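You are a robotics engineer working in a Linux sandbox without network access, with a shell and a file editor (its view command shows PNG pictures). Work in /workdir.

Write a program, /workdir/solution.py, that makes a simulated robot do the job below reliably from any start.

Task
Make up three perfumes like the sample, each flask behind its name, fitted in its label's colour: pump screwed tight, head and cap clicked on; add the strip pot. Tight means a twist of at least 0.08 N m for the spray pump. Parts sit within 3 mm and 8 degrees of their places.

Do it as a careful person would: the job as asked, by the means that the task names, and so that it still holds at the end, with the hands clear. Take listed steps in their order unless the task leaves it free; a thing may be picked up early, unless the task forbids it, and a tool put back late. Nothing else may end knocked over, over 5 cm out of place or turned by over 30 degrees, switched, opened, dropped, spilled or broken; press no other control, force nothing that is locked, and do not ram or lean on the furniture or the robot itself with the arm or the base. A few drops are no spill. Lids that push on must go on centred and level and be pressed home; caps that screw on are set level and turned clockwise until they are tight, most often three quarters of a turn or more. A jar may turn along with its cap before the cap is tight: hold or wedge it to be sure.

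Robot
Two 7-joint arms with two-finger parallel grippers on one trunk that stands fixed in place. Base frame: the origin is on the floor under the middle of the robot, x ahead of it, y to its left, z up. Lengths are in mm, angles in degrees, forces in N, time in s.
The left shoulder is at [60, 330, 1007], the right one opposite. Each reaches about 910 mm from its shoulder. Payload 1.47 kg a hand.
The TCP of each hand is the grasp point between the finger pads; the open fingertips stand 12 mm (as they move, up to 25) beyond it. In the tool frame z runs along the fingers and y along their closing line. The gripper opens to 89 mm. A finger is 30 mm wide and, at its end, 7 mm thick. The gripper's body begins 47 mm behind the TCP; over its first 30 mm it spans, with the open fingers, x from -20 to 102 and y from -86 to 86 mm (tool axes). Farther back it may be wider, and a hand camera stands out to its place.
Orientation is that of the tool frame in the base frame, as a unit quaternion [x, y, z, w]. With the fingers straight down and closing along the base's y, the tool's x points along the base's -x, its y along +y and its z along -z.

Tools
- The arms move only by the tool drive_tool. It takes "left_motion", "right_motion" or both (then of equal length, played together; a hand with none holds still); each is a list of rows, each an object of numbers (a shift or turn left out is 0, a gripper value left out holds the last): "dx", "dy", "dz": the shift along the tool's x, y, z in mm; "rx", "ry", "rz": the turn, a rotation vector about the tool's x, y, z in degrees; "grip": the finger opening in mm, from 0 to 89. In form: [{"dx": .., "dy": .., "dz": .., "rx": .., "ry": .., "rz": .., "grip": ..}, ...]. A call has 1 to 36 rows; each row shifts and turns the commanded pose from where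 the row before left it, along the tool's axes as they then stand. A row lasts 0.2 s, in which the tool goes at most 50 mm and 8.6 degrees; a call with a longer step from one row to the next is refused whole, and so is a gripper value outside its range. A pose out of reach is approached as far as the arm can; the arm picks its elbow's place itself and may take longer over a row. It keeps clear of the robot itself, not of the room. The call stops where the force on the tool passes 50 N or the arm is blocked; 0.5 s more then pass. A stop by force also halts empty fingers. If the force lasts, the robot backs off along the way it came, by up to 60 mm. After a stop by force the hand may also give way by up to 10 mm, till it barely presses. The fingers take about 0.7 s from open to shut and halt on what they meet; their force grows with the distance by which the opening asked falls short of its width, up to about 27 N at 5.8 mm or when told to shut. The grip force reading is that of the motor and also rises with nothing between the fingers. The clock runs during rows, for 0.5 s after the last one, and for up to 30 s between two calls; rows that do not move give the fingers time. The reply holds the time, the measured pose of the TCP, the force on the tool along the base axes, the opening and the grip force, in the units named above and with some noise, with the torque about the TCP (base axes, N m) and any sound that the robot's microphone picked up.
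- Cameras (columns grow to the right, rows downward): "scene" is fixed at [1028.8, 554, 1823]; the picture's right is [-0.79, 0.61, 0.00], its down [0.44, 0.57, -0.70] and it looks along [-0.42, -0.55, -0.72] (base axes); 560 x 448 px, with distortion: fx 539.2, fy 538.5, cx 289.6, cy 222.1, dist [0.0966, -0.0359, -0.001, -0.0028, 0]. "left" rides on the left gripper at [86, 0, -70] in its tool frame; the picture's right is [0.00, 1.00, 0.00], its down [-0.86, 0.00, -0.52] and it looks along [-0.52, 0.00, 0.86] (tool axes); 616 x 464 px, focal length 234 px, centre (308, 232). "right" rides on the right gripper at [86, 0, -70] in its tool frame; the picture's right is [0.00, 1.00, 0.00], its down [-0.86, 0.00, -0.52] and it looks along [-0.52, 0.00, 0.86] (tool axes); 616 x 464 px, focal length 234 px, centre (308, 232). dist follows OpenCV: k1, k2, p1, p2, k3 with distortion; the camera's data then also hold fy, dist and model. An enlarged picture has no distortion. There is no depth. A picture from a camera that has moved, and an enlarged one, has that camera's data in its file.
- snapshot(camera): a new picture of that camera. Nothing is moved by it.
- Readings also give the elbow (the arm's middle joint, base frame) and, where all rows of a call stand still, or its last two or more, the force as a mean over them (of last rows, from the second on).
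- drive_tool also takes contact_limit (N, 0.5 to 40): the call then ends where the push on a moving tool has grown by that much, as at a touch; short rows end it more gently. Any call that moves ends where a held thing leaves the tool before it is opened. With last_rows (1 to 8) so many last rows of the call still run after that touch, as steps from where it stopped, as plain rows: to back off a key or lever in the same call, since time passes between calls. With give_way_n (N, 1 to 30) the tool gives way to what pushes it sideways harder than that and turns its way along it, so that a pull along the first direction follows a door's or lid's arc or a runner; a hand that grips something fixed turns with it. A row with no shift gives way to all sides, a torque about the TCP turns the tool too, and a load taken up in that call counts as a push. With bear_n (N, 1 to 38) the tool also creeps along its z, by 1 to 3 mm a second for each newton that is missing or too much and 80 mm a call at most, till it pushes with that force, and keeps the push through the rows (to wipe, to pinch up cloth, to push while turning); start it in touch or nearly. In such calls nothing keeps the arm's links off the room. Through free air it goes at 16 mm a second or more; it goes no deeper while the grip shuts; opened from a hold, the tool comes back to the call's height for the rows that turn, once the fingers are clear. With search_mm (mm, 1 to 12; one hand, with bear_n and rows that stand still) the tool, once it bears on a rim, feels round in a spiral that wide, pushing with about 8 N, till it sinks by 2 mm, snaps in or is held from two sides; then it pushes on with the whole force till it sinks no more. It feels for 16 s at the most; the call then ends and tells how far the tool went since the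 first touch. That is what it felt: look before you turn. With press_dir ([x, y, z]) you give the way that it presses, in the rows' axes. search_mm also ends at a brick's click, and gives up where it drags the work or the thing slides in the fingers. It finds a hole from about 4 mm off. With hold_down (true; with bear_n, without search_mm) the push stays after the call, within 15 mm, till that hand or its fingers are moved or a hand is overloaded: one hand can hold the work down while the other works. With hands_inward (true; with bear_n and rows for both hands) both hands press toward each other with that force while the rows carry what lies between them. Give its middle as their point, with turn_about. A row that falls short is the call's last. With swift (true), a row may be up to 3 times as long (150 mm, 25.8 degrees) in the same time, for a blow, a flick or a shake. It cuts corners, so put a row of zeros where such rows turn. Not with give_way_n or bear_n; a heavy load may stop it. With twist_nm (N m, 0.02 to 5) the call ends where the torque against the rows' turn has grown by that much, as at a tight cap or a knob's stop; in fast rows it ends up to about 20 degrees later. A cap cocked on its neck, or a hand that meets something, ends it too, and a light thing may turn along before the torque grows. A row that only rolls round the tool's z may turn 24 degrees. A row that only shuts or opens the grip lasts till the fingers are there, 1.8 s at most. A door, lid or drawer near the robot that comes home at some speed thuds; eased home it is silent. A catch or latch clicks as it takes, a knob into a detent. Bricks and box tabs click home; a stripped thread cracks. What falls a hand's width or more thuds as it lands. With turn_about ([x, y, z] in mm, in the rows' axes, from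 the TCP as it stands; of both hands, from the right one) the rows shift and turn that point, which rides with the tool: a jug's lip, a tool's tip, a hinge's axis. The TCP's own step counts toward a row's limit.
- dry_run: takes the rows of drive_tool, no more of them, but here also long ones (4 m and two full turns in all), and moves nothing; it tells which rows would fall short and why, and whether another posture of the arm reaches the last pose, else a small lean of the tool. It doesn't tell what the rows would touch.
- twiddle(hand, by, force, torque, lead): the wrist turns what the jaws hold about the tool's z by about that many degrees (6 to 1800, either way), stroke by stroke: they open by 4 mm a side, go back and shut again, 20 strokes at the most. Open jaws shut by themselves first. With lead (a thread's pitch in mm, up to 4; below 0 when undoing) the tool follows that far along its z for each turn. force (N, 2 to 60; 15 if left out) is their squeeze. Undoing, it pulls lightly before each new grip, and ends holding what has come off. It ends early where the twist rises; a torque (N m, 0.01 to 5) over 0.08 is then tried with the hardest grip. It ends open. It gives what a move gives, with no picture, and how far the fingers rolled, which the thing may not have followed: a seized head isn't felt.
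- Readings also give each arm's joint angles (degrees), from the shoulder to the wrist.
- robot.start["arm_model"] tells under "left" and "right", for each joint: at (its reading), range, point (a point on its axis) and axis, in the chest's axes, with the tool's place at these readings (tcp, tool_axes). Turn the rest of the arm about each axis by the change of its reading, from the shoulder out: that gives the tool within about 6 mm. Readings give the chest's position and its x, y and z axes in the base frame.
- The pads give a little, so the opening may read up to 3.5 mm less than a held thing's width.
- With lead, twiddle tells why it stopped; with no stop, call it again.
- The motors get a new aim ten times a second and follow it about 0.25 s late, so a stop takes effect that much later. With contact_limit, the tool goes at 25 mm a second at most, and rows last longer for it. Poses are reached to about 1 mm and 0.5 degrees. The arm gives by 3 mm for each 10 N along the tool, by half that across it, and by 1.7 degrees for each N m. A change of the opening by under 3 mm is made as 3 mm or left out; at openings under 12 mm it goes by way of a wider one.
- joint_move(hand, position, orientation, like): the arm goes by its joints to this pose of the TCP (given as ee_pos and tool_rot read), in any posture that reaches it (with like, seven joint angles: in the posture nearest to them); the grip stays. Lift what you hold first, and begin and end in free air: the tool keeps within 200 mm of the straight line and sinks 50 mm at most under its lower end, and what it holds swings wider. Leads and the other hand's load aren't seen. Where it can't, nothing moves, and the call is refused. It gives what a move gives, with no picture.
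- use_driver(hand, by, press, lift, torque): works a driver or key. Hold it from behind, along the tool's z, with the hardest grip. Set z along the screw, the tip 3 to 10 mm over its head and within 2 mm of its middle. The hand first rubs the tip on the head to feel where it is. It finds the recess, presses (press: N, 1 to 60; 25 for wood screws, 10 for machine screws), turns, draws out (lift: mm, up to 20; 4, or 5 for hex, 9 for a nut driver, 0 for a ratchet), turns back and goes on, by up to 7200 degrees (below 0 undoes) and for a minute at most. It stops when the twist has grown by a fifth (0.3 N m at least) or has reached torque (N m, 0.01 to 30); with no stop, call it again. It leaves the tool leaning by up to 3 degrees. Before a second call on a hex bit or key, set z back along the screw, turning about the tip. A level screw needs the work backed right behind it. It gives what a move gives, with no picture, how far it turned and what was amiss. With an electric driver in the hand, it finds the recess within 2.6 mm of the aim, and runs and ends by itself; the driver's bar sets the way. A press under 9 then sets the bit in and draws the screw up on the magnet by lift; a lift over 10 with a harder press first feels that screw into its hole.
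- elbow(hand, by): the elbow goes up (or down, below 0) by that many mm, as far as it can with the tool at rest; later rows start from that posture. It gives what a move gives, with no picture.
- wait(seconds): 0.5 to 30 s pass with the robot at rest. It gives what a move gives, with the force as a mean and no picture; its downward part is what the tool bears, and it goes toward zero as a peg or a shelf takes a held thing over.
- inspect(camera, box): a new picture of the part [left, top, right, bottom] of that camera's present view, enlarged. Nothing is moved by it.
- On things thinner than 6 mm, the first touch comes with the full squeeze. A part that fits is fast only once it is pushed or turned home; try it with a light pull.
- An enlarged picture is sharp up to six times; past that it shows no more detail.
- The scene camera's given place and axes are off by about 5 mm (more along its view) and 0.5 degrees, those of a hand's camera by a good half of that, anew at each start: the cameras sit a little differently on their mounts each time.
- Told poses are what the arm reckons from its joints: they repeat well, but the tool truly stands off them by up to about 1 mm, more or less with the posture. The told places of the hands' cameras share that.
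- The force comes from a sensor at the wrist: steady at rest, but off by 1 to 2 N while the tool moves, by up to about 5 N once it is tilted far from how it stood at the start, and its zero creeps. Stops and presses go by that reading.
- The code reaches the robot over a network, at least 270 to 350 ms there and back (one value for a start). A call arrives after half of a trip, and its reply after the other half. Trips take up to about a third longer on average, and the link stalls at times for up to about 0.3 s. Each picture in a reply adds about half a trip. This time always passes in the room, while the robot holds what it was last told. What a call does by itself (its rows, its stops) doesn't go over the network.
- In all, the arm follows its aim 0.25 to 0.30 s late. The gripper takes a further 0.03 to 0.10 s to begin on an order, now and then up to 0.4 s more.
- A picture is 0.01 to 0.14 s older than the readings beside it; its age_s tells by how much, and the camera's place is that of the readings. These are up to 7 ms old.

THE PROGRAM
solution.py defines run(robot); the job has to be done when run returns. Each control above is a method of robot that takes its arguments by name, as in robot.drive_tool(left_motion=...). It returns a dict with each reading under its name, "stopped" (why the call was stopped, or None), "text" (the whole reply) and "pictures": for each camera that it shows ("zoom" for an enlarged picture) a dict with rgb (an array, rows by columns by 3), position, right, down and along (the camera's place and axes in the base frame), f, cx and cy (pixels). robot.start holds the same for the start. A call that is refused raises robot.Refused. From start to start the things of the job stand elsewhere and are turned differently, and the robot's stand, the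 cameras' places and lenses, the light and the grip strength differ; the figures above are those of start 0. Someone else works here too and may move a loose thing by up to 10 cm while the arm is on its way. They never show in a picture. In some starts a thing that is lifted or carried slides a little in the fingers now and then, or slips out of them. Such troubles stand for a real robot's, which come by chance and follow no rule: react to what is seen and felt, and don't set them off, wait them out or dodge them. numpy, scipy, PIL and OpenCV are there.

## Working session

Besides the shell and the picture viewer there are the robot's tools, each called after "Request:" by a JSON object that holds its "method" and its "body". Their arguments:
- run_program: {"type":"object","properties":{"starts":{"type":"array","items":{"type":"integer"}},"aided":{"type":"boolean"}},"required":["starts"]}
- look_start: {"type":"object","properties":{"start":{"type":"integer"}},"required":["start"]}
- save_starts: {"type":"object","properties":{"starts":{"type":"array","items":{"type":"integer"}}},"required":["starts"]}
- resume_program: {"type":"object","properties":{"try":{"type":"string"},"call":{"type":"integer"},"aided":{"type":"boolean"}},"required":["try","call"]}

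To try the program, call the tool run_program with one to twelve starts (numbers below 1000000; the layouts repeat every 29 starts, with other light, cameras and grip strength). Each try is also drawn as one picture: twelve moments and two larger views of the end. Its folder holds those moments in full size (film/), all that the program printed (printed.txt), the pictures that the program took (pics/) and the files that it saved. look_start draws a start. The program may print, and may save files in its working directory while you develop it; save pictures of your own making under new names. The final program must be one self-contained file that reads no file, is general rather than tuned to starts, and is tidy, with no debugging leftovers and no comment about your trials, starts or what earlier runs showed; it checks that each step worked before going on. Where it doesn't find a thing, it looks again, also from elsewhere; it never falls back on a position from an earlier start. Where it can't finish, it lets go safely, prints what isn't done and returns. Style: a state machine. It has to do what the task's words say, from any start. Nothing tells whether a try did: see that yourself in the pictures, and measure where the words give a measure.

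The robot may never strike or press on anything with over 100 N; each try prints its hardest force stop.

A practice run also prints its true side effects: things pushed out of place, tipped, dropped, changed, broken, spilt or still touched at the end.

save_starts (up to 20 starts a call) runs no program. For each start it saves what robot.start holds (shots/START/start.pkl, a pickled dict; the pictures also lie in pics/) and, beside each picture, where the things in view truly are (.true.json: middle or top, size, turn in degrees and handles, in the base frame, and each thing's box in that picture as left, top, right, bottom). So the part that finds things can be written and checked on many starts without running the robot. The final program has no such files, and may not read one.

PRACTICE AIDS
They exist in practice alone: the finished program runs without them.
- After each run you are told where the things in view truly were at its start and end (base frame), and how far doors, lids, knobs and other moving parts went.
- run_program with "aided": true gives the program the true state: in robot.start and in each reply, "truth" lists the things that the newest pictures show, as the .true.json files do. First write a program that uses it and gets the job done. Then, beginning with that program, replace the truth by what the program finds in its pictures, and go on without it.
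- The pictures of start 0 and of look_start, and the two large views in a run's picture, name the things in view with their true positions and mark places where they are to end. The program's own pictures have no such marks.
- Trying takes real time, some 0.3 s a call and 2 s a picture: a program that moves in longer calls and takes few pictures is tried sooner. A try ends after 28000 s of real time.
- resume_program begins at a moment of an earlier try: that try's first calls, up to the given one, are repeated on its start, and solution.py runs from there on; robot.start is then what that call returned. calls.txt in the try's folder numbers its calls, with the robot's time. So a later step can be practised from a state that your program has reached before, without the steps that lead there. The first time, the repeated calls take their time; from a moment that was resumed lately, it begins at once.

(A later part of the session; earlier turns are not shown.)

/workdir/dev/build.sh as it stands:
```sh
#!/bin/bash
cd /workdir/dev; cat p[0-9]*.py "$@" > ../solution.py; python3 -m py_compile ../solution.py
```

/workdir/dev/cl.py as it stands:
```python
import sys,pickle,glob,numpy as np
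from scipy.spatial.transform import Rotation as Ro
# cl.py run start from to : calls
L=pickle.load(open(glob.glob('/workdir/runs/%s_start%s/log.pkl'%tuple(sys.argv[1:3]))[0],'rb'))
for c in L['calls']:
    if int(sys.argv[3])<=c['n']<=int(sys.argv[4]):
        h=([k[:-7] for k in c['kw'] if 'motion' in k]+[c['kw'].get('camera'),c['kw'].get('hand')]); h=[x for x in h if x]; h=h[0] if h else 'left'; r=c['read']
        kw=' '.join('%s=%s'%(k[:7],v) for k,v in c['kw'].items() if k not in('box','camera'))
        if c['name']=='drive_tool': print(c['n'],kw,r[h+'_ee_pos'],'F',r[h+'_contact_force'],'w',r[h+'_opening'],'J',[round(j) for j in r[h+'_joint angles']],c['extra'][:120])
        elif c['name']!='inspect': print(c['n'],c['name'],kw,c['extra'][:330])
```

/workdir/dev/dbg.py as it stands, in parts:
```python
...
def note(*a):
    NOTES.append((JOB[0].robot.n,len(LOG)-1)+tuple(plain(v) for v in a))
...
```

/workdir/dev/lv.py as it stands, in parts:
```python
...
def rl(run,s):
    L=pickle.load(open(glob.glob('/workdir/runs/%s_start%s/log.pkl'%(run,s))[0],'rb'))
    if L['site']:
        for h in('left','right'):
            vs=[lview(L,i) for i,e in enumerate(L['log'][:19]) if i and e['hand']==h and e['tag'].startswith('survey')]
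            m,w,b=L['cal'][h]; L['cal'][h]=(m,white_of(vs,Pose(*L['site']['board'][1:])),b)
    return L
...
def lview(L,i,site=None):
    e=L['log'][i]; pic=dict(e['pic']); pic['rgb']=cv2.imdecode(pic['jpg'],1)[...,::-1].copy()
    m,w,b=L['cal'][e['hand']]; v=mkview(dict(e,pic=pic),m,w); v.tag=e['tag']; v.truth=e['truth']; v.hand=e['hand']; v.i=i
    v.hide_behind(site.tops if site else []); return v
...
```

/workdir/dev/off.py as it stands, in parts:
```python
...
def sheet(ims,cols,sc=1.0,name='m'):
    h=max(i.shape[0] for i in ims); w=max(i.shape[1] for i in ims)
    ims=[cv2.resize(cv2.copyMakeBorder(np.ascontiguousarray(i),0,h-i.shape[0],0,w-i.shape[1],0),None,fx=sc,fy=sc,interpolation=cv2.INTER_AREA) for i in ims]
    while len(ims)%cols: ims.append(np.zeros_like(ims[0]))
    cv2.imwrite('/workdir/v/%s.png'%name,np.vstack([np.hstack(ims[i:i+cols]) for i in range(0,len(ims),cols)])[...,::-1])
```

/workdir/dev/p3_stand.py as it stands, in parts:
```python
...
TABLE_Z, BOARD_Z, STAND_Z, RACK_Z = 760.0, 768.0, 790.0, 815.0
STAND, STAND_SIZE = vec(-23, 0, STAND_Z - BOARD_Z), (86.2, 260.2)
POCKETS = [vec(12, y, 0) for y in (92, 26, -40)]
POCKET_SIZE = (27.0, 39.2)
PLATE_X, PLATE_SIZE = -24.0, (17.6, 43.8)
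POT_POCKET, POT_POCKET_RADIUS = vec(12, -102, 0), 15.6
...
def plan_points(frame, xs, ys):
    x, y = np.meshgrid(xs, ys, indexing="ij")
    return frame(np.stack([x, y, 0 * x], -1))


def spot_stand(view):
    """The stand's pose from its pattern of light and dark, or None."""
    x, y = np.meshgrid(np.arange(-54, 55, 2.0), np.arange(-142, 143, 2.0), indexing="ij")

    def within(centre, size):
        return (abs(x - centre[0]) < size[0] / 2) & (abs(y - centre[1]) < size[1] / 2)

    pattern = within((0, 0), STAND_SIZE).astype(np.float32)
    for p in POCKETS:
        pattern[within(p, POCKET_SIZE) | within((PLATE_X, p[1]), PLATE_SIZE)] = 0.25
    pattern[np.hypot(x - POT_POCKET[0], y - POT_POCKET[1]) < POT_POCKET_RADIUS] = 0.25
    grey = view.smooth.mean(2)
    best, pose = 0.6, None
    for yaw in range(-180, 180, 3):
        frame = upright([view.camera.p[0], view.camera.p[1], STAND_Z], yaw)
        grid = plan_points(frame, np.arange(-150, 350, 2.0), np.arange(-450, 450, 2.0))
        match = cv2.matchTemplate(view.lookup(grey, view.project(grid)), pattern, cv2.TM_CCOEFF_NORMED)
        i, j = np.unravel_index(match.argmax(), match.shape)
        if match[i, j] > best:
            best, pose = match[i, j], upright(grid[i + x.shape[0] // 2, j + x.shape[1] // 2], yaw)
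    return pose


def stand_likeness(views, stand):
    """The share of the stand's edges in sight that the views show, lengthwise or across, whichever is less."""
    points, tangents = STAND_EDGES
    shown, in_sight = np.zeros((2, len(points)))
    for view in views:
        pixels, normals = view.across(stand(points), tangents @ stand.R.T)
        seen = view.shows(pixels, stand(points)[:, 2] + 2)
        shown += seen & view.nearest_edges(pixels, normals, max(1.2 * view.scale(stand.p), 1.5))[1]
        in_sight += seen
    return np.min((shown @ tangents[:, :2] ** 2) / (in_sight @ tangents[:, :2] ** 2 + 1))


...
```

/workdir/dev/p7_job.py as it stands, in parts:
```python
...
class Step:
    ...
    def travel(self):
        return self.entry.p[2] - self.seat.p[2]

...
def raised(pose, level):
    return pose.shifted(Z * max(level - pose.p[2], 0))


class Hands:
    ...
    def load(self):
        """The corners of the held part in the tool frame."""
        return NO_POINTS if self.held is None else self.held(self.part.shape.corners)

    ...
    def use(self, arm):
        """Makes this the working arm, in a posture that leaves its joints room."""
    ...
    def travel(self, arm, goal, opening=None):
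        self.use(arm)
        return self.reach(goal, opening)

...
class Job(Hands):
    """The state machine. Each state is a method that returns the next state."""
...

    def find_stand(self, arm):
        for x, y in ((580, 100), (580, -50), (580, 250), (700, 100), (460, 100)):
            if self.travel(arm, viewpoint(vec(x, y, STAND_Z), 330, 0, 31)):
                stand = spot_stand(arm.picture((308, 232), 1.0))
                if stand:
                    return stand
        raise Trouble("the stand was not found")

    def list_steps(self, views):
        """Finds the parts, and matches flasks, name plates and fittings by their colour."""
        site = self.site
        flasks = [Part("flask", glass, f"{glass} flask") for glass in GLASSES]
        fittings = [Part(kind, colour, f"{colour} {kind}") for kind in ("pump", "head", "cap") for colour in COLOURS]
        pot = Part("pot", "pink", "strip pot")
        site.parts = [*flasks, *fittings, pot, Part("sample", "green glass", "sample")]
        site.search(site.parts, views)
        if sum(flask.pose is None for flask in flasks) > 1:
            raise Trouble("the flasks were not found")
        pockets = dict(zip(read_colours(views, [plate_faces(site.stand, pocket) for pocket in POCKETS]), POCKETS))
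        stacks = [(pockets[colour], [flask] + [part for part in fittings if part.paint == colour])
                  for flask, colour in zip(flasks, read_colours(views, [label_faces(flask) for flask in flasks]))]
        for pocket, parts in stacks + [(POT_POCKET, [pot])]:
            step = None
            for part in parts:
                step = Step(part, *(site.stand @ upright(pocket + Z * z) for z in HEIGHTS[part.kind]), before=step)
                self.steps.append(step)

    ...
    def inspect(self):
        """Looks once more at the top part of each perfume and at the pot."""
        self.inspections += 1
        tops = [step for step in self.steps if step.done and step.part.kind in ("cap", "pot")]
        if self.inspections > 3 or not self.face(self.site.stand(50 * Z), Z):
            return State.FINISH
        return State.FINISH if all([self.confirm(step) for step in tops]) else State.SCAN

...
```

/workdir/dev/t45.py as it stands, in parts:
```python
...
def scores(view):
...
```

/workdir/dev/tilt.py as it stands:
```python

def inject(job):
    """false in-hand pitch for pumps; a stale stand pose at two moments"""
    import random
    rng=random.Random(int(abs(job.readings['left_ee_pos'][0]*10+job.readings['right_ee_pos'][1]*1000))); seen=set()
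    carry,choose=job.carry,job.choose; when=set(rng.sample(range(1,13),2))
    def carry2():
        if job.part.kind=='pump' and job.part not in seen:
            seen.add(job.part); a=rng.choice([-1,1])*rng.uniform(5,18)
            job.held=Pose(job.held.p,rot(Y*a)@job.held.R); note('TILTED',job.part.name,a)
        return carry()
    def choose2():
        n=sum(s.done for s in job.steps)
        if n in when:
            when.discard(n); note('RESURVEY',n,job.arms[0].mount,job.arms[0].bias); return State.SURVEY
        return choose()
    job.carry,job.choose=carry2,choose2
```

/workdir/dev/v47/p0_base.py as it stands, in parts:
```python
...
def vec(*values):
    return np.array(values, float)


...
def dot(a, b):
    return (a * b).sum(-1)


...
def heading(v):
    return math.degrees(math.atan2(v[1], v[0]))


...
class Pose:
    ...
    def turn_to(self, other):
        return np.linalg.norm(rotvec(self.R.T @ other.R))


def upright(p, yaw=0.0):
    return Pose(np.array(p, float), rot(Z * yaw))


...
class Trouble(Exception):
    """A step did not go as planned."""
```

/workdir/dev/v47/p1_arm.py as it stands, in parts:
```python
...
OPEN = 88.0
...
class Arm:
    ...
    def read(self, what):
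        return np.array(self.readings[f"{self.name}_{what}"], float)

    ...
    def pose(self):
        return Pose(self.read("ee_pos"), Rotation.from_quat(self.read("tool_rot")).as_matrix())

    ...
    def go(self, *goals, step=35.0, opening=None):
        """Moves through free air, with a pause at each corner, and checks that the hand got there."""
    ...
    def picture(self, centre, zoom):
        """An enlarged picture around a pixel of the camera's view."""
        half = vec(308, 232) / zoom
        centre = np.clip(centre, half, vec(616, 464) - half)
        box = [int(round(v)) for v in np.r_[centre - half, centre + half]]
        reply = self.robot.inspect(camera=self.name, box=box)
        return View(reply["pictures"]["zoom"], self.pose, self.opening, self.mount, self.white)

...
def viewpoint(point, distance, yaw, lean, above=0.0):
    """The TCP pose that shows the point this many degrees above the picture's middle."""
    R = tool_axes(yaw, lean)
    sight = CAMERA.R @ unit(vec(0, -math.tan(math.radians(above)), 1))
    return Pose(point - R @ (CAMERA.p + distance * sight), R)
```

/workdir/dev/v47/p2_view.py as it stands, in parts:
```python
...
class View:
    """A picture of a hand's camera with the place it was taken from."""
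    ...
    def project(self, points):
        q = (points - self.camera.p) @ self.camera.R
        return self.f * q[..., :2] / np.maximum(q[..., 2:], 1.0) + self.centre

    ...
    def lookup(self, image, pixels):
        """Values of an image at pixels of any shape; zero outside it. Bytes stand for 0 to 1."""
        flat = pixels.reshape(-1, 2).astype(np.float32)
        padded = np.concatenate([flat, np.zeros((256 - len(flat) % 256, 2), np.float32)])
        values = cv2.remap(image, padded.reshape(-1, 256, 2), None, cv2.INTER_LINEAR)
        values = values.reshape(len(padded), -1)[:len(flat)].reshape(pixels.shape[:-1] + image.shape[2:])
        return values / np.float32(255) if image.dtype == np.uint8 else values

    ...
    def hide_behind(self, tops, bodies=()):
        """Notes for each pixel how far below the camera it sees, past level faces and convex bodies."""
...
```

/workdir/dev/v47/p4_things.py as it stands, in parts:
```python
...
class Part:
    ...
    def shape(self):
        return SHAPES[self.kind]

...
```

View /workdir/v/m.png

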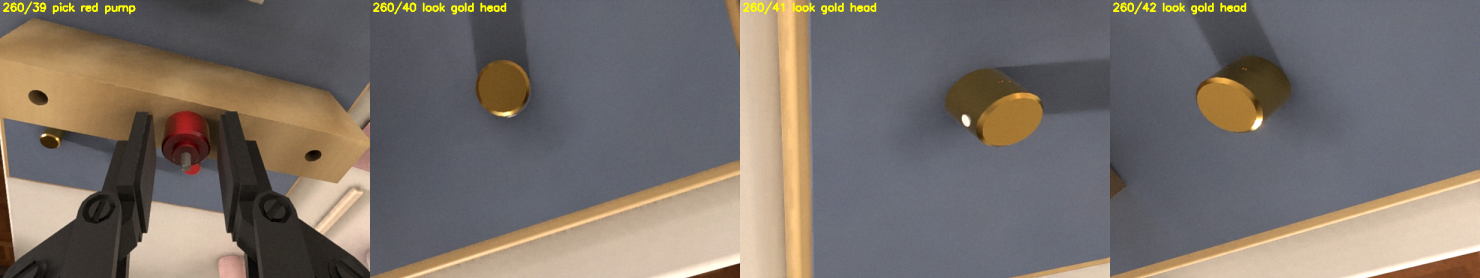

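```bash
cd /workdir/dev; python3 - <<'EOF'
from lv import *
L=rl('036',260)
for i in (18,34,37,38,39,40,41,43):
    e=L['log'][i]; print(i,e['n'],e['tag'],e['hand'])
    for t in e['truth'] or []:
        n=t.get('name','')
        if 'stand' in n or 'board' in n: print('   ',{k:v for k,v in t.items() if k not in('box','boxes','handles','size')})
EOF
python3 cl.py 036 260 259 276 | cut -c1-200
```

```text
18 61 survey  right
    {'name': 'craft board', 'centre': [615.0, 50.0, 787.0], 'yaw': -90.0, 'tilt': 0, 'foot_top_z': [760.0, 815.0]}
    {'name': 'perfume stand', 'centre': [593.0, 50.0, 779.0], 'yaw': -90.0, 'tilt': 0, 'foot_top_z': [768.0, 790.0]}
34 189 look black pump right
    {'name': 'craft board', 'centre': [615.0, 50.0, 787.0], 'yaw': -90.0, 'tilt': 0, 'foot_top_z': [760.0, 815.0]}
    {'name': 'perfume stand', 'centre': [593.0, 50.0, 779.0], 'yaw': -90.0, 'tilt': 0, 'foot_top_z': [768.0, 790.0]}
37 252 look red pump right
    {'name': 'craft board', 'centre': [615.0, 50.0, 787.0], 'yaw': -90.0, 'tilt': 0, 'foot_top_z': [760.0, 815.0]}
    {'name': 'perfume stand', 'centre': [592.0, 50.0, 779.0], 'yaw': -90.0, 'tilt': 0, 'foot_top_z': [768.0, 790.0]}
38 256 pick red pump right
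    {'name': 'craft board', 'centre': [615.0, 50.0, 787.0], 'yaw': -90.0, 'tilt': 0, 'foot_top_z': [760.0, 815.0]}
    {'name': 'perfume stand', 'centre': [592.0, 50.0, 779.0], 'yaw': -90.0, 'tilt': 0, 'foot_top_z': [768.0, 790.0]}
39 258 pick red pump right
    {'name': 'craft board', 'centre': [615.0, 50.0, 787.0], 'yaw': -90.0, 'tilt': 0, 'foot_top_z': [760.0, 815.0]}
    {'name': 'perfume stand', 'centre': [592.0, 50.0, 779.0], 'yaw': -90.0, 'tilt': 0, 'foot_top_z': [768.0, 790.0]}
40 315 look gold head right
    {'name': 'perfume stand', 'centre': [574.0, 22.0, 779.0], 'yaw': -30.0, 'tilt': 0, 'foot_top_z': [768.0, 790.0]}
    {'name': 'craft board', 'centre': [622.0, 62.0, 787.0], 'yaw': -88.0, 'tilt': 0, 'foot_top_z': [760.0, 815.0]}
41 318 look gold head right
    {'name': 'perfume stand', 'centre': [574.0, 22.0, 779.0], 'yaw': -30.0, 'tilt': 0, 'foot_top_z': [768.0, 790.0]}
    {'name': 'craft board', 'centre': [622.0, 62.0, 787.0], 'yaw': -88.0, 'tilt': 0, 'foot_top_z': [760.0, 815.0]}
43 324 scan gold head right
    {'name': 'perfume stand', 'centre': [574.0, 22.0, 779.0], 'yaw': -30.0, 'tilt': 0, 'foot_top_z': [768.0, 790.0]}
    {'name': 'craft board', 'centre': [622.0, 62.0, 787.0], 'yaw': -88.0, 'tilt': 0, 'foot_top_z': [760.0, 815.0]}
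259 right_m=1 [615.7, -140.5, 844.3] F [0.1, -0.3, -0.1] w 21.3 J [26, 30, -8, 97, 5, 53, -90] 
260 dry_run right_m=5 every row is in reach
261 right_m=18 [605.2, 9.8, 926.0] F [-0.4, 0.2, -0.1] w 21.3 J [46, 39, -22, 72, 14, 73, 25] 
262 right_m=1 [604.4, 9.9, 925.1] F [0.0, -0.2, -0.6] w 21.3 J [46, 39, -22, 72, 14, 72, 25] 
263 right_m=33 contact=4.0 [604.7, 10.1, 865.9] F [-0.3, -0.4, 0.2] w 21.3 J [47, 42, -22, 77, 17, 65, 23] stopped in row 26 (right hand): the force on the tool changed by as much as was asked; the co
264 right_m=1 [604.6, 10.0, 863.2] F [-0.3, -0.3, -0.7] w 21.3 J [47, 42, -22, 77, 17, 64, 23] 
265 right_m=1 [604.6, 10.1, 863.2] F [0.0, -0.4, -0.2] w 21.3 J [47, 42, -22, 77, 17, 64, 23] 
266 right_m=1 [604.7, 10.1, 863.2] F [0.0, -0.3, -0.6] w 29.6 J [47, 42, -22, 77, 17, 64, 23] 
267 right_m=2 [604.3, 9.5, 886.7] F [-0.3, -0.2, -0.7] w 29.6 J [47, 40, -23, 76, 16, 67, 24] 
268 dry_run right_m=3 every row is in reach
269 right_m=20 [339.1, -469.6, 1081.1] F [-0.4, -0.5, 0.0] w 29.6 J [31, -46, -37, 126, -26, 92, 2] 
270 dry_run left_mo=9 every row is in reach
271 dry_run left_mo=3 every row is in reach
272 left_mo=21 [605.3, 9.6, 882.2] F [0.6, -0.3, 0.0] w 29.6 J [36, 36, -7, 80, 4, 64, 73] 
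273 left_mo=6 contact=5.0 [605.2, 9.8, 859.2] F [0.1, -0.2, 0.0] w 29.6 J [36, 38, -7, 82, 5, 61, 73] 
274 left_mo=1 [605.4, 9.8, 859.7] F [0.4, -0.2, 0.3] w 21.7 J [36, 38, -7, 82, 5, 61, 73] 
275 left_mo=19 twist_n=0.15 [605.4, 9.4, 859.1] F [0.9, -1.5, 1.1] w 21.7 J [16, 39, 21, 82, -15, 62, -66] 
276 left_mo=1 [605.4, 10.3, 859.2] F [0.0, 0.1, -0.1] w 29.6 J [15, 39, 21, 82, -15, 62, -66] 
```

```bash
cd /workdir/dev; cat peek.py; cat > peek2.py <<'EOF'

def run(robot):
    import pickle
    if 'arm_model' not in robot.start:
        robot.start['arm_model']={n:dict(axis=[[0,0,1]]*7,tool_axes=[[1,0,0],[0,1,0],[0,0,SGN]]) for n in('left','right')}
        print('no model')
    job=Job(robot); out=[]
    print([a.roll_sign for a in job.arms])
    job.use(job.arms[1]); arm=job.arms[0]
    job.arm.go(raised(job.arm.aim,1000))
    for x, y in ((580, 100), (580, -50), (580, 250), (700, 100), (460, 100)):
        if job.travel(arm, viewpoint(vec(x, y, STAND_Z), 330, 0, 31), OPEN):
            r=robot.inspect(camera='left',box=[0,0,616,464])
            out.append(dict(pic=r['pictures']['zoom'],p=arm.pose.p,R=arm.pose.R,opening=arm.opening,truth=r.get('truth')))
    pickle.dump(out,open('peek.pkl','wb')); print(len(out))
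EOF
python3 - <<'EOF'
import pickle,glob,numpy as np
s=pickle.load(open(glob.glob('/workdir/shots/*/start.pkl')[0],'rb'))
for n in('left','right'):
    m=s['arm_model'][n]; print(np.dot(m['axis'][6],np.array(m['tool_axes'])[2]))
EOF
```

```text
def inject(job):
    def choose():
        for step in sorted(job.steps,key=lambda s:-(s.part.pose.p[1] if s.part.pose else 0)):
            part=job.part=step.part; job.step=step; STATE[0]='look '+part.name
            if part.pose is None: print('MISSING',part.name); continue
            if part.kind!='pump' and part.paint!='black' and part.standing and part.kind!='pot' and part.kind!='flask': continue
            if job.face(part.pose.p,Z,part):
                v=job.close_up(part,part.pose); score,pose=job.site.settle(part,[v],part.pose)
                note('look',part,score,pose.p-part.pose.p,pose)
                if score<0.75: print(part.name,round(score,2),part.standing)
        return State.END
    job.choose=choose
-1.00000016
1.00000533
```

```bash
cd /workdir/dev; sed -i "s/\[0,0,SGN\]/[0,0,-1 if n=='left' else 1]/" peek2.py; ./build.sh dbg.py peek2.py; tail -3 /workdir/runs/036_start260/calls.txt | cut -c1-150; tail -4 /workdir/runs/036_start257/calls.txt | cut -c1-150
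```

```text
2417 4462.8 s dry_run
2418 4467.4 s drive_tool
2419 4468.6 s drive_tool
520 970.7 s inspect
521 972.1 s drive_tool
522 972.5 s dry_run
523 976.8 s drive_tool
```

Request:
{"method": "resume_program", "body": {"try": "036_start260", "call": 323, "aided": true}}

```text
start 260: the program ran to its end; ended at 703 s after 20 calls; force stops 0; side effects: none; picture: runs/037_start260/film.png
truly, at the start (base frame, mm): iris flask middle [616.0, 240.0, 799.0], turned -75.0 degrees; cedar flask middle [686.0, 240.0, 799.0], turned -110.0 degrees; rose flask middle [546.0, 240.0, 799.0], turned -82.0 degrees; strip pot middle [729.0, -361.0, 801.0], turned 13.0 degrees; spray pump middle [683.0, -140.0, 805.0], turned -90.0 degrees; spray head middle [537.0, -205.0, 774.0], turned -90.0 degrees; flask cap middle [697.0, 337.0, 782.0], turned 179.0 degrees; spray pump middle [547.0, -140.0, 805.0], turned -90.0 degrees; spray head middle [590.0, -214.0, 774.0], turned 111.0 degrees; flask cap middle [616.0, 318.0, 786.0], turned -90.0 degrees; spray pump middle [615.0, -140.0, 805.0], turned -90.0 degrees; spray head middle [637.0, -205.0, 774.0], turned -90.0 degrees; flask cap middle [546.0, 318.0, 786.0], turned -90.0 degrees; perfume stand middle [593.0, 50.0, 779.0], turned -90.0 degrees; craft board middle [615.0, 50.0, 787.0], turned -90.0 degrees; sample spray middle [703.0, 82.0, 818.0], turned -90.0 degrees
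truly, at the end (base frame, mm): iris flask middle [500.0, 79.0, 807.0], turned -29.0 degrees; cedar flask middle [557.0, 45.0, 807.0], turned -29.0 degrees; rose flask middle [615.0, 12.0, 807.0], turned -29.0 degrees; strip pot middle [729.0, -361.0, 801.0], turned 13.0 degrees; spray pump middle [500.0, 79.0, 819.0], turned -74.0 degrees; spray head middle [554.0, -196.0, 774.0], turned -88.0 degrees; flask cap middle [695.0, 346.0, 783.0], turned -88.0 degrees; spray pump middle [557.0, 45.0, 819.0], turned -53.0 degrees; spray head middle [606.0, -203.0, 774.0], turned 113.0 degrees; flask cap middle [614.0, 330.0, 786.0], turned -88.0 degrees; spray pump middle [615.0, 12.0, 819.0], turned -132.0 degrees; spray head middle [654.0, -192.0, 774.0], turned -88.0 degrees; flask cap middle [544.0, 327.0, 786.0], turned -88.0 degrees; perfume stand middle [574.0, 22.0, 779.0], turned -30.0 degrees; craft board middle [622.0, 62.0, 787.0], turned -88.0 degrees; sample spray middle [709.0, 97.0, 818.0], turned -88.0 degrees
truly, parts that move: palette lid turns from 0 (shut) to 115 (open) degrees: -0 at the start, -0 to -0 on the way, -0 at the end; right bench drawer slides from 0 (shut) to 280 (open) mm: 0 at the start, 0 to 0 on the way, 0 at the end
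[np.float64(1.0), np.float64(-1.0)]
5
```

Request:
{"method": "resume_program", "body": {"try": "036_start257", "call": 521, "aided": true}}

```text
start 257: the program ran to its end; ended at 998 s after 19 calls; force stops 0; side effects: none; picture: runs/038_start257/film.png
truly, at the start (base frame, mm): iris flask middle [672.0, 208.0, 799.0], turned 17.0 degrees; cedar flask middle [736.0, 190.0, 799.0], turned -110.0 degrees; rose flask middle [595.0, 190.0, 799.0], turned -82.0 degrees; strip pot middle [715.0, -64.0, 809.0], turned 84.0 degrees; spray pump middle [734.0, -190.0, 805.0], turned -90.0 degrees; spray head middle [588.0, -255.0, 774.0], turned -90.0 degrees; flask cap middle [736.0, 268.0, 786.0], turned -90.0 degrees; spray pump middle [598.0, -190.0, 805.0], turned -90.0 degrees; spray head middle [638.0, -255.0, 774.0], turned -90.0 degrees; flask cap middle [666.0, 268.0, 786.0], turned -90.0 degrees; spray pump middle [666.0, -190.0, 805.0], turned -90.0 degrees; flask cap middle [596.0, 268.0, 786.0], turned -90.0 degrees
truly, at the end (base frame, mm): iris flask middle [655.0, 91.0, 807.0], turned 90.0 degrees; cedar flask middle [655.0, 25.0, 807.0], turned -90.0 degrees; rose flask middle [655.0, -40.0, 807.0], turned -90.0 degrees; strip pot middle [655.0, -102.0, 817.0], turned 131.0 degrees; spray pump middle [655.0, 91.0, 819.0], turned -119.0 degrees; spray head middle [655.0, 91.0, 852.0], turned -136.0 degrees; flask cap middle [655.0, 91.0, 847.0], turned -177.0 degrees; spray pump middle [655.0, 25.0, 819.0], turned 45.0 degrees; flask cap middle [655.0, 25.0, 847.0], turned -150.0 degrees; spray pump middle [655.0, -40.0, 819.0], turned -92.0 degrees; flask cap middle [655.0, -40.0, 847.0], turned -92.0 degrees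; perfume stand middle [643.0, 0.0, 779.0], turned -90.0 degrees; craft board middle [665.0, 0.0, 787.0], turned -90.0 degrees; sample spray middle [752.0, 32.0, 818.0], turned -90.0 degrees
truly, parts that move: palette lid turns from 0 (shut) to 115 (open) degrees: -0 at the start, -0 to -0 on the way, -0 at the end; middle bench drawer slides from 0 (shut) to 280 (open) mm: 0 at the start, 0 to 0 on the way, 0 at the end; right bench drawer slides from 0 (shut) to 280 (open) mm: 0 at the start, 0 to 0 on the way, 0 at the end; left bench drawer slides from 0 (shut) to 280 (open) mm: 0 at the start, 0 to 0 on the way, 0 at the end
[np.float64(1.0), np.float64(-1.0)]
5
```

```bash
cd /workdir/dev; cat > t46.py <<'EOF'
from t45 import *
ims=[]
for r,s,r0 in (('037',260,'036'),('038',257,'036')):
    P=pickle.load(open('/workdir/runs/%s_start%s/peek.pkl'%(r,s),'rb')); L=rl(r0,s); m,w,b=L['cal']['left']
    for e in P:
        v=View(e['pic'],Pose(e['p'],e['R']),e['opening'],m,w); v.hide_behind([])
        print(s,scores(v)); ims.append(e['pic']['rgb'])
sheet(ims,5,0.55)
EOF
python3 t46.py
```

```text
260 ((0.74, 60, [575.0, 21.0], 1.0), (0.56, -120, [575.0, 21.0], 1.0))
260 ((0.5, -180, [542.0, -347.0], 0.91), (0.47, 0, [542.0, -347.0], 0.91))
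260 ((0.51, 0, [542.0, 543.0], 0.95), (0.51, -180, [542.0, 543.0], 0.95))
260 ((0.42, 3, [980.0, 33.0], 0.9), (0.42, -78, [880.0, 155.0], 1.0))
260 ((0.73, 60, [575.0, 21.0], 1.0), (0.52, -120, [575.0, 21.0], 1.0))
257 ((0.53, 0, [642.0, -0.0], 1.0), (0.47, -180, [586.0, 408.0], 0.95))
257 ((0.54, 0, [642.0, -0.0], 1.0), (0.49, 90, [674.0, -344.0], 1.0))
257 ((0.54, 0, [585.0, 494.0], 0.99), (0.54, -180, [585.0, 494.0], 0.99))
257 ((0.41, 3, [978.0, -166.0], 0.9), (0.41, -180, [641.0, 107.0], 0.9))
257 ((0.49, -180, [634.0, -2.0], 1.0), (0.46, 0, [634.0, 0.0], 1.0))
```

View /workdir/v/m.png

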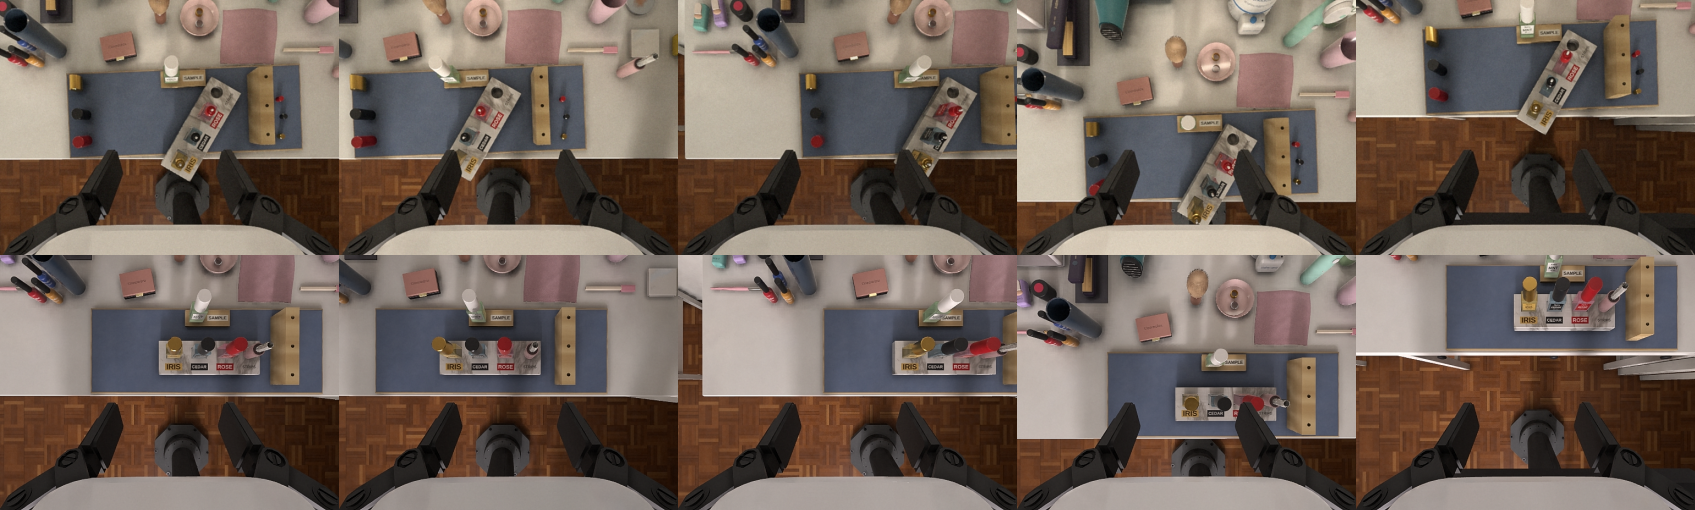

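```bash
cd /workdir/dev; cat > t47.py <<'EOF'
from lv import *
import multiprocessing as mp
def cands(view,mode):
    x, y = np.meshgrid(np.arange(-54, 55, 2.0), np.arange(-142, 143, 2.0), indexing="ij")
    def within(centre, size):
        return (abs(x - centre[0]) < size[0] / 2) & (abs(y - centre[1]) < size[1] / 2)
    pattern = within((0, 0), STAND_SIZE).astype(np.float32)
    for p in POCKETS:
        pattern[within(p, POCKET_SIZE) | within((PLATE_X, p[1]), PLATE_SIZE)] = 0.25 if mode<2 else 0
    pattern[np.hypot(x - POT_POCKET[0], y - POT_POCKET[1]) < POT_POCKET_RADIUS] = 0.25 if mode<2 else 0
    grey = view.smooth.mean(2) if mode==0 else view.smooth.min(2); out=[]
    if mode==3: grey=np.log(grey+10)
    for yaw in range(-180, 180, 3):
        frame = upright([view.camera.p[0], view.camera.p[1], STAND_Z], yaw)
        grid = plan_points(frame, np.arange(-300, 300, 2.0), np.arange(-400, 400, 2.0))
        match = cv2.matchTemplate(view.lookup(grey, view.project(grid)), pattern, cv2.TM_CCOEFF_NORMED)
        i, j = np.unravel_index(match.argmax(), match.shape)
        out.append((float(match[i,j]),upright(grid[i + x.shape[0] // 2, j + x.shape[1] // 2],yaw)))
    return out
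def one(a):
    tag,v,q=a; r=[]
    for mode in range(4):
        c=cands(v,mode); ok=[np.linalg.norm(p.p-q.p)<12 and p.turn_to(q)<5 for s,p in c]
        far=[np.linalg.norm(p.p-q.p)>25 or p.turn_to(q)>20 for s,p in c]
        r.append((round(max([s for (s,p),k in zip(c,ok) if k],default=0),2),round(max([s for (s,p),k in zip(c,far) if k],default=0),2)))
    return tag,r
def cases():
    A=[]
    for r,s,r0,q in (('037',260,'036',upright((574,22,790),60)),('038',257,'036',upright((643,0,790),0))):
        P=pickle.load(open('/workdir/runs/%s_start%s/peek.pkl'%(r,s),'rb')); L=rl(r0,s); m,w,b=L['cal']['left']
        for e in P:
            v=View(e['pic'],Pose(e['p'],e['R']),e['opening'],m,w); v.hide_behind([]); A.append((s,v,q))
    for d in sorted(glob.glob('/workdir/runs/034_start*'))[:8]:
        run,s=d.split('/')[-1].split('_start'); L=rl(run,s); A.append((s,lview(L,0),Pose(*L['site']['stand'][1:])))
    return A
if __name__=='__main__':
    for r in mp.Pool(6).map(one,cases()): print(r)
EOF
python3 t47.py
```

```text
(260, [(0.74, 0.56), (0.72, 0.49), (0.71, 0.44), (0.67, 0.41)])
(260, [(0.61, 0.47), (0.62, 0.47), (0.61, 0.39), (0.54, 0.35)])
(260, [(0.54, 0.41), (0.51, 0.41), (0.51, 0.36), (0.47, 0.34)])
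(260, [(0.48, 0.42), (0.43, 0.39), (0.46, 0.34), (0.44, 0.35)])
(260, [(0.73, 0.52), (0.7, 0.45), (0.7, 0.4), (0.66, 0.37)])
(257, [(0.53, 0.46), (0.49, 0.43), (0.48, 0.41), (0.42, 0.38)])
(257, [(0.54, 0.49), (0.52, 0.43), (0.51, 0.41), (0.48, 0.38)])
(257, [(0, 0.54), (0, 0.54), (0, 0.45), (0, 0.44)])
(257, [(0.47, 0.44), (0.45, 0.46), (0.46, 0.42), (0.4, 0.43)])
(257, [(0.46, 0.49), (0.44, 0.46), (0.41, 0.47), (0.4, 0.45)])
('225', [(0.79, 0.47), (0.77, 0.44), (0.8, 0.41), (0.8, 0.41)])
('227', [(0.84, 0.53), (0.84, 0.51), (0.85, 0.45), (0.84, 0.44)])
('240', [(0.82, 0.5), (0.8, 0.46), (0.82, 0.45), (0.82, 0.45)])
('241', [(0.88, 0.5), (0.89, 0.5), (0.91, 0.44), (0.91, 0.44)])
('242', [(0.86, 0.49), (0.85, 0.45), (0.88, 0.44), (0.87, 0.45)])
('243', [(0.82, 0.49), (0.81, 0.48), (0.84, 0.44), (0.83, 0.44)])
('244', [(0.86, 0.52), (0.84, 0.48), (0.86, 0.45), (0.84, 0.45)])
('245', [(0.87, 0.5), (0.83, 0.51), (0.85, 0.43), (0.83, 0.45)])
```

```bash
cd /workdir/dev; python3 - <<'EOF'
import re
s=open('p3_stand.py').read()
a=s.index('def spot_stand'); b=s.index('def stand_likeness')
s=s[:a]+'''def spot_stand(views):
    """The best match for the stand's pattern of light and dark: its quality from 0 to 1, and its pose."""
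    x, y = np.meshgrid(np.arange(-54, 55, 2.0), np.arange(-142, 143, 2.0), indexing="ij")

    def within(centre, size):
        return (abs(x - centre[0]) < size[0] / 2) & (abs(y - centre[1]) < size[1] / 2)

    pattern = within((0, 0), STAND_SIZE) & (np.hypot(x - POT_POCKET[0], y - POT_POCKET[1]) > POT_POCKET_RADIUS)
    for p in POCKETS:
        pattern &= ~(within(p, POCKET_SIZE) | within((PLATE_X, p[1]), PLATE_SIZE))
    matches, run = [], np.arange(-400, 400, 2.0)
    for yaw in range(-180, 180, 3):
        grid = plan_points(upright([*views[0].camera.p[:2], STAND_Z], yaw), run, run)
        pixels = [view.project(grid) for view in views]
        light = [view.lookup(view.smooth.min(2), p) for view, p in zip(views, pixels)]
        free = [view.lookup(view.free, p) + np.float32(1e-3) for view, p in zip(views, pixels)]
        match = cv2.matchTemplate(np.average(light, 0, free), np.float32(pattern), cv2.TM_CCOEFF_NORMED)
        i, j = np.unravel_index(match.argmax(), match.shape)
        matches.append((match[i, j], upright(grid[i + x.shape[0] // 2, j + x.shape[1] // 2], yaw)))
    return max(matches, key=lambda item: item[0])


'''+s[b:]
open('p3_stand.py','w').write(s)
s=open('p7_job.py').read()
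a=s.index('    def find_stand'); b=s.index('    def list_steps')
s=s[:a]+'''    def find_stand(self, arm):
        """The stand's rough pose, from as many places above the table as it takes."""
        views = []
        for x, y in ((580, 100), (580, -50), (460, 100), (700, 100), (580, 250)):
            if self.travel(arm, viewpoint(vec(x, y, STAND_Z), 330, 0, 31), OPEN):
                views.append(arm.picture((308, 232), 1.0))
                match, stand = spot_stand(views)
                note("spot", len(views), match, stand.p, heading(stand.R[:, 0]))
                if match > 0.7 - 0.04 * len(views):
                    return stand
        raise Trouble("the stand was not found")

'''+s[b:]
open('p7_job.py','w').write(s)
EOF
./build.sh dbg.py tilt.py
cat > t48.py <<'EOF'
from t47 import *
A=cases()
for k in (0,5):
    vs=[A[k+i][1] for i in (0,1,4,3,2)]; q=A[k][2]
    for n in range(1,6):
        t=time.time(); m,p=spot_stand(vs[:n]); print(A[k][0],n,round(float(m),2),round(np.linalg.norm(p.p-q.p)),round(p.turn_to(q)),'%.1fs'%(time.time()-t))
def one(d):
    run,s=d.split('/')[-1].split('_start'); L=rl(run,s)
    m,p=spot_stand([lview(L,0)]); q=Pose(*L['site']['stand'][1:])
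    return (run,s,round(float(m),2),round(np.linalg.norm(p.p-q.p)),round(p.turn_to(q)))
R=mp.Pool(6).map(one,sorted(glob.glob('/workdir/runs/03[03456]_start*')))
print(len(R),min(r[2] for r in R),max(r[3] for r in R),max(r[4] for r in R))
EOF
python3 t48.py
```

```text
260 1 0.71 2 0 2.4s
260 2 0.75 2 0 4.4s
260 3 0.77 2 0 6.7s
260 4 0.76 2 0 9.1s
260 5 0.75 3 0 11.0s
257 1 0.53 350 180 2.5s
257 2 0.55 1 0 4.4s
257 3 0.51 1 0 6.7s
257 4 0.56 1 0 8.7s
257 5 0.55 1 0 11.2s
60 0.79 2 0
```

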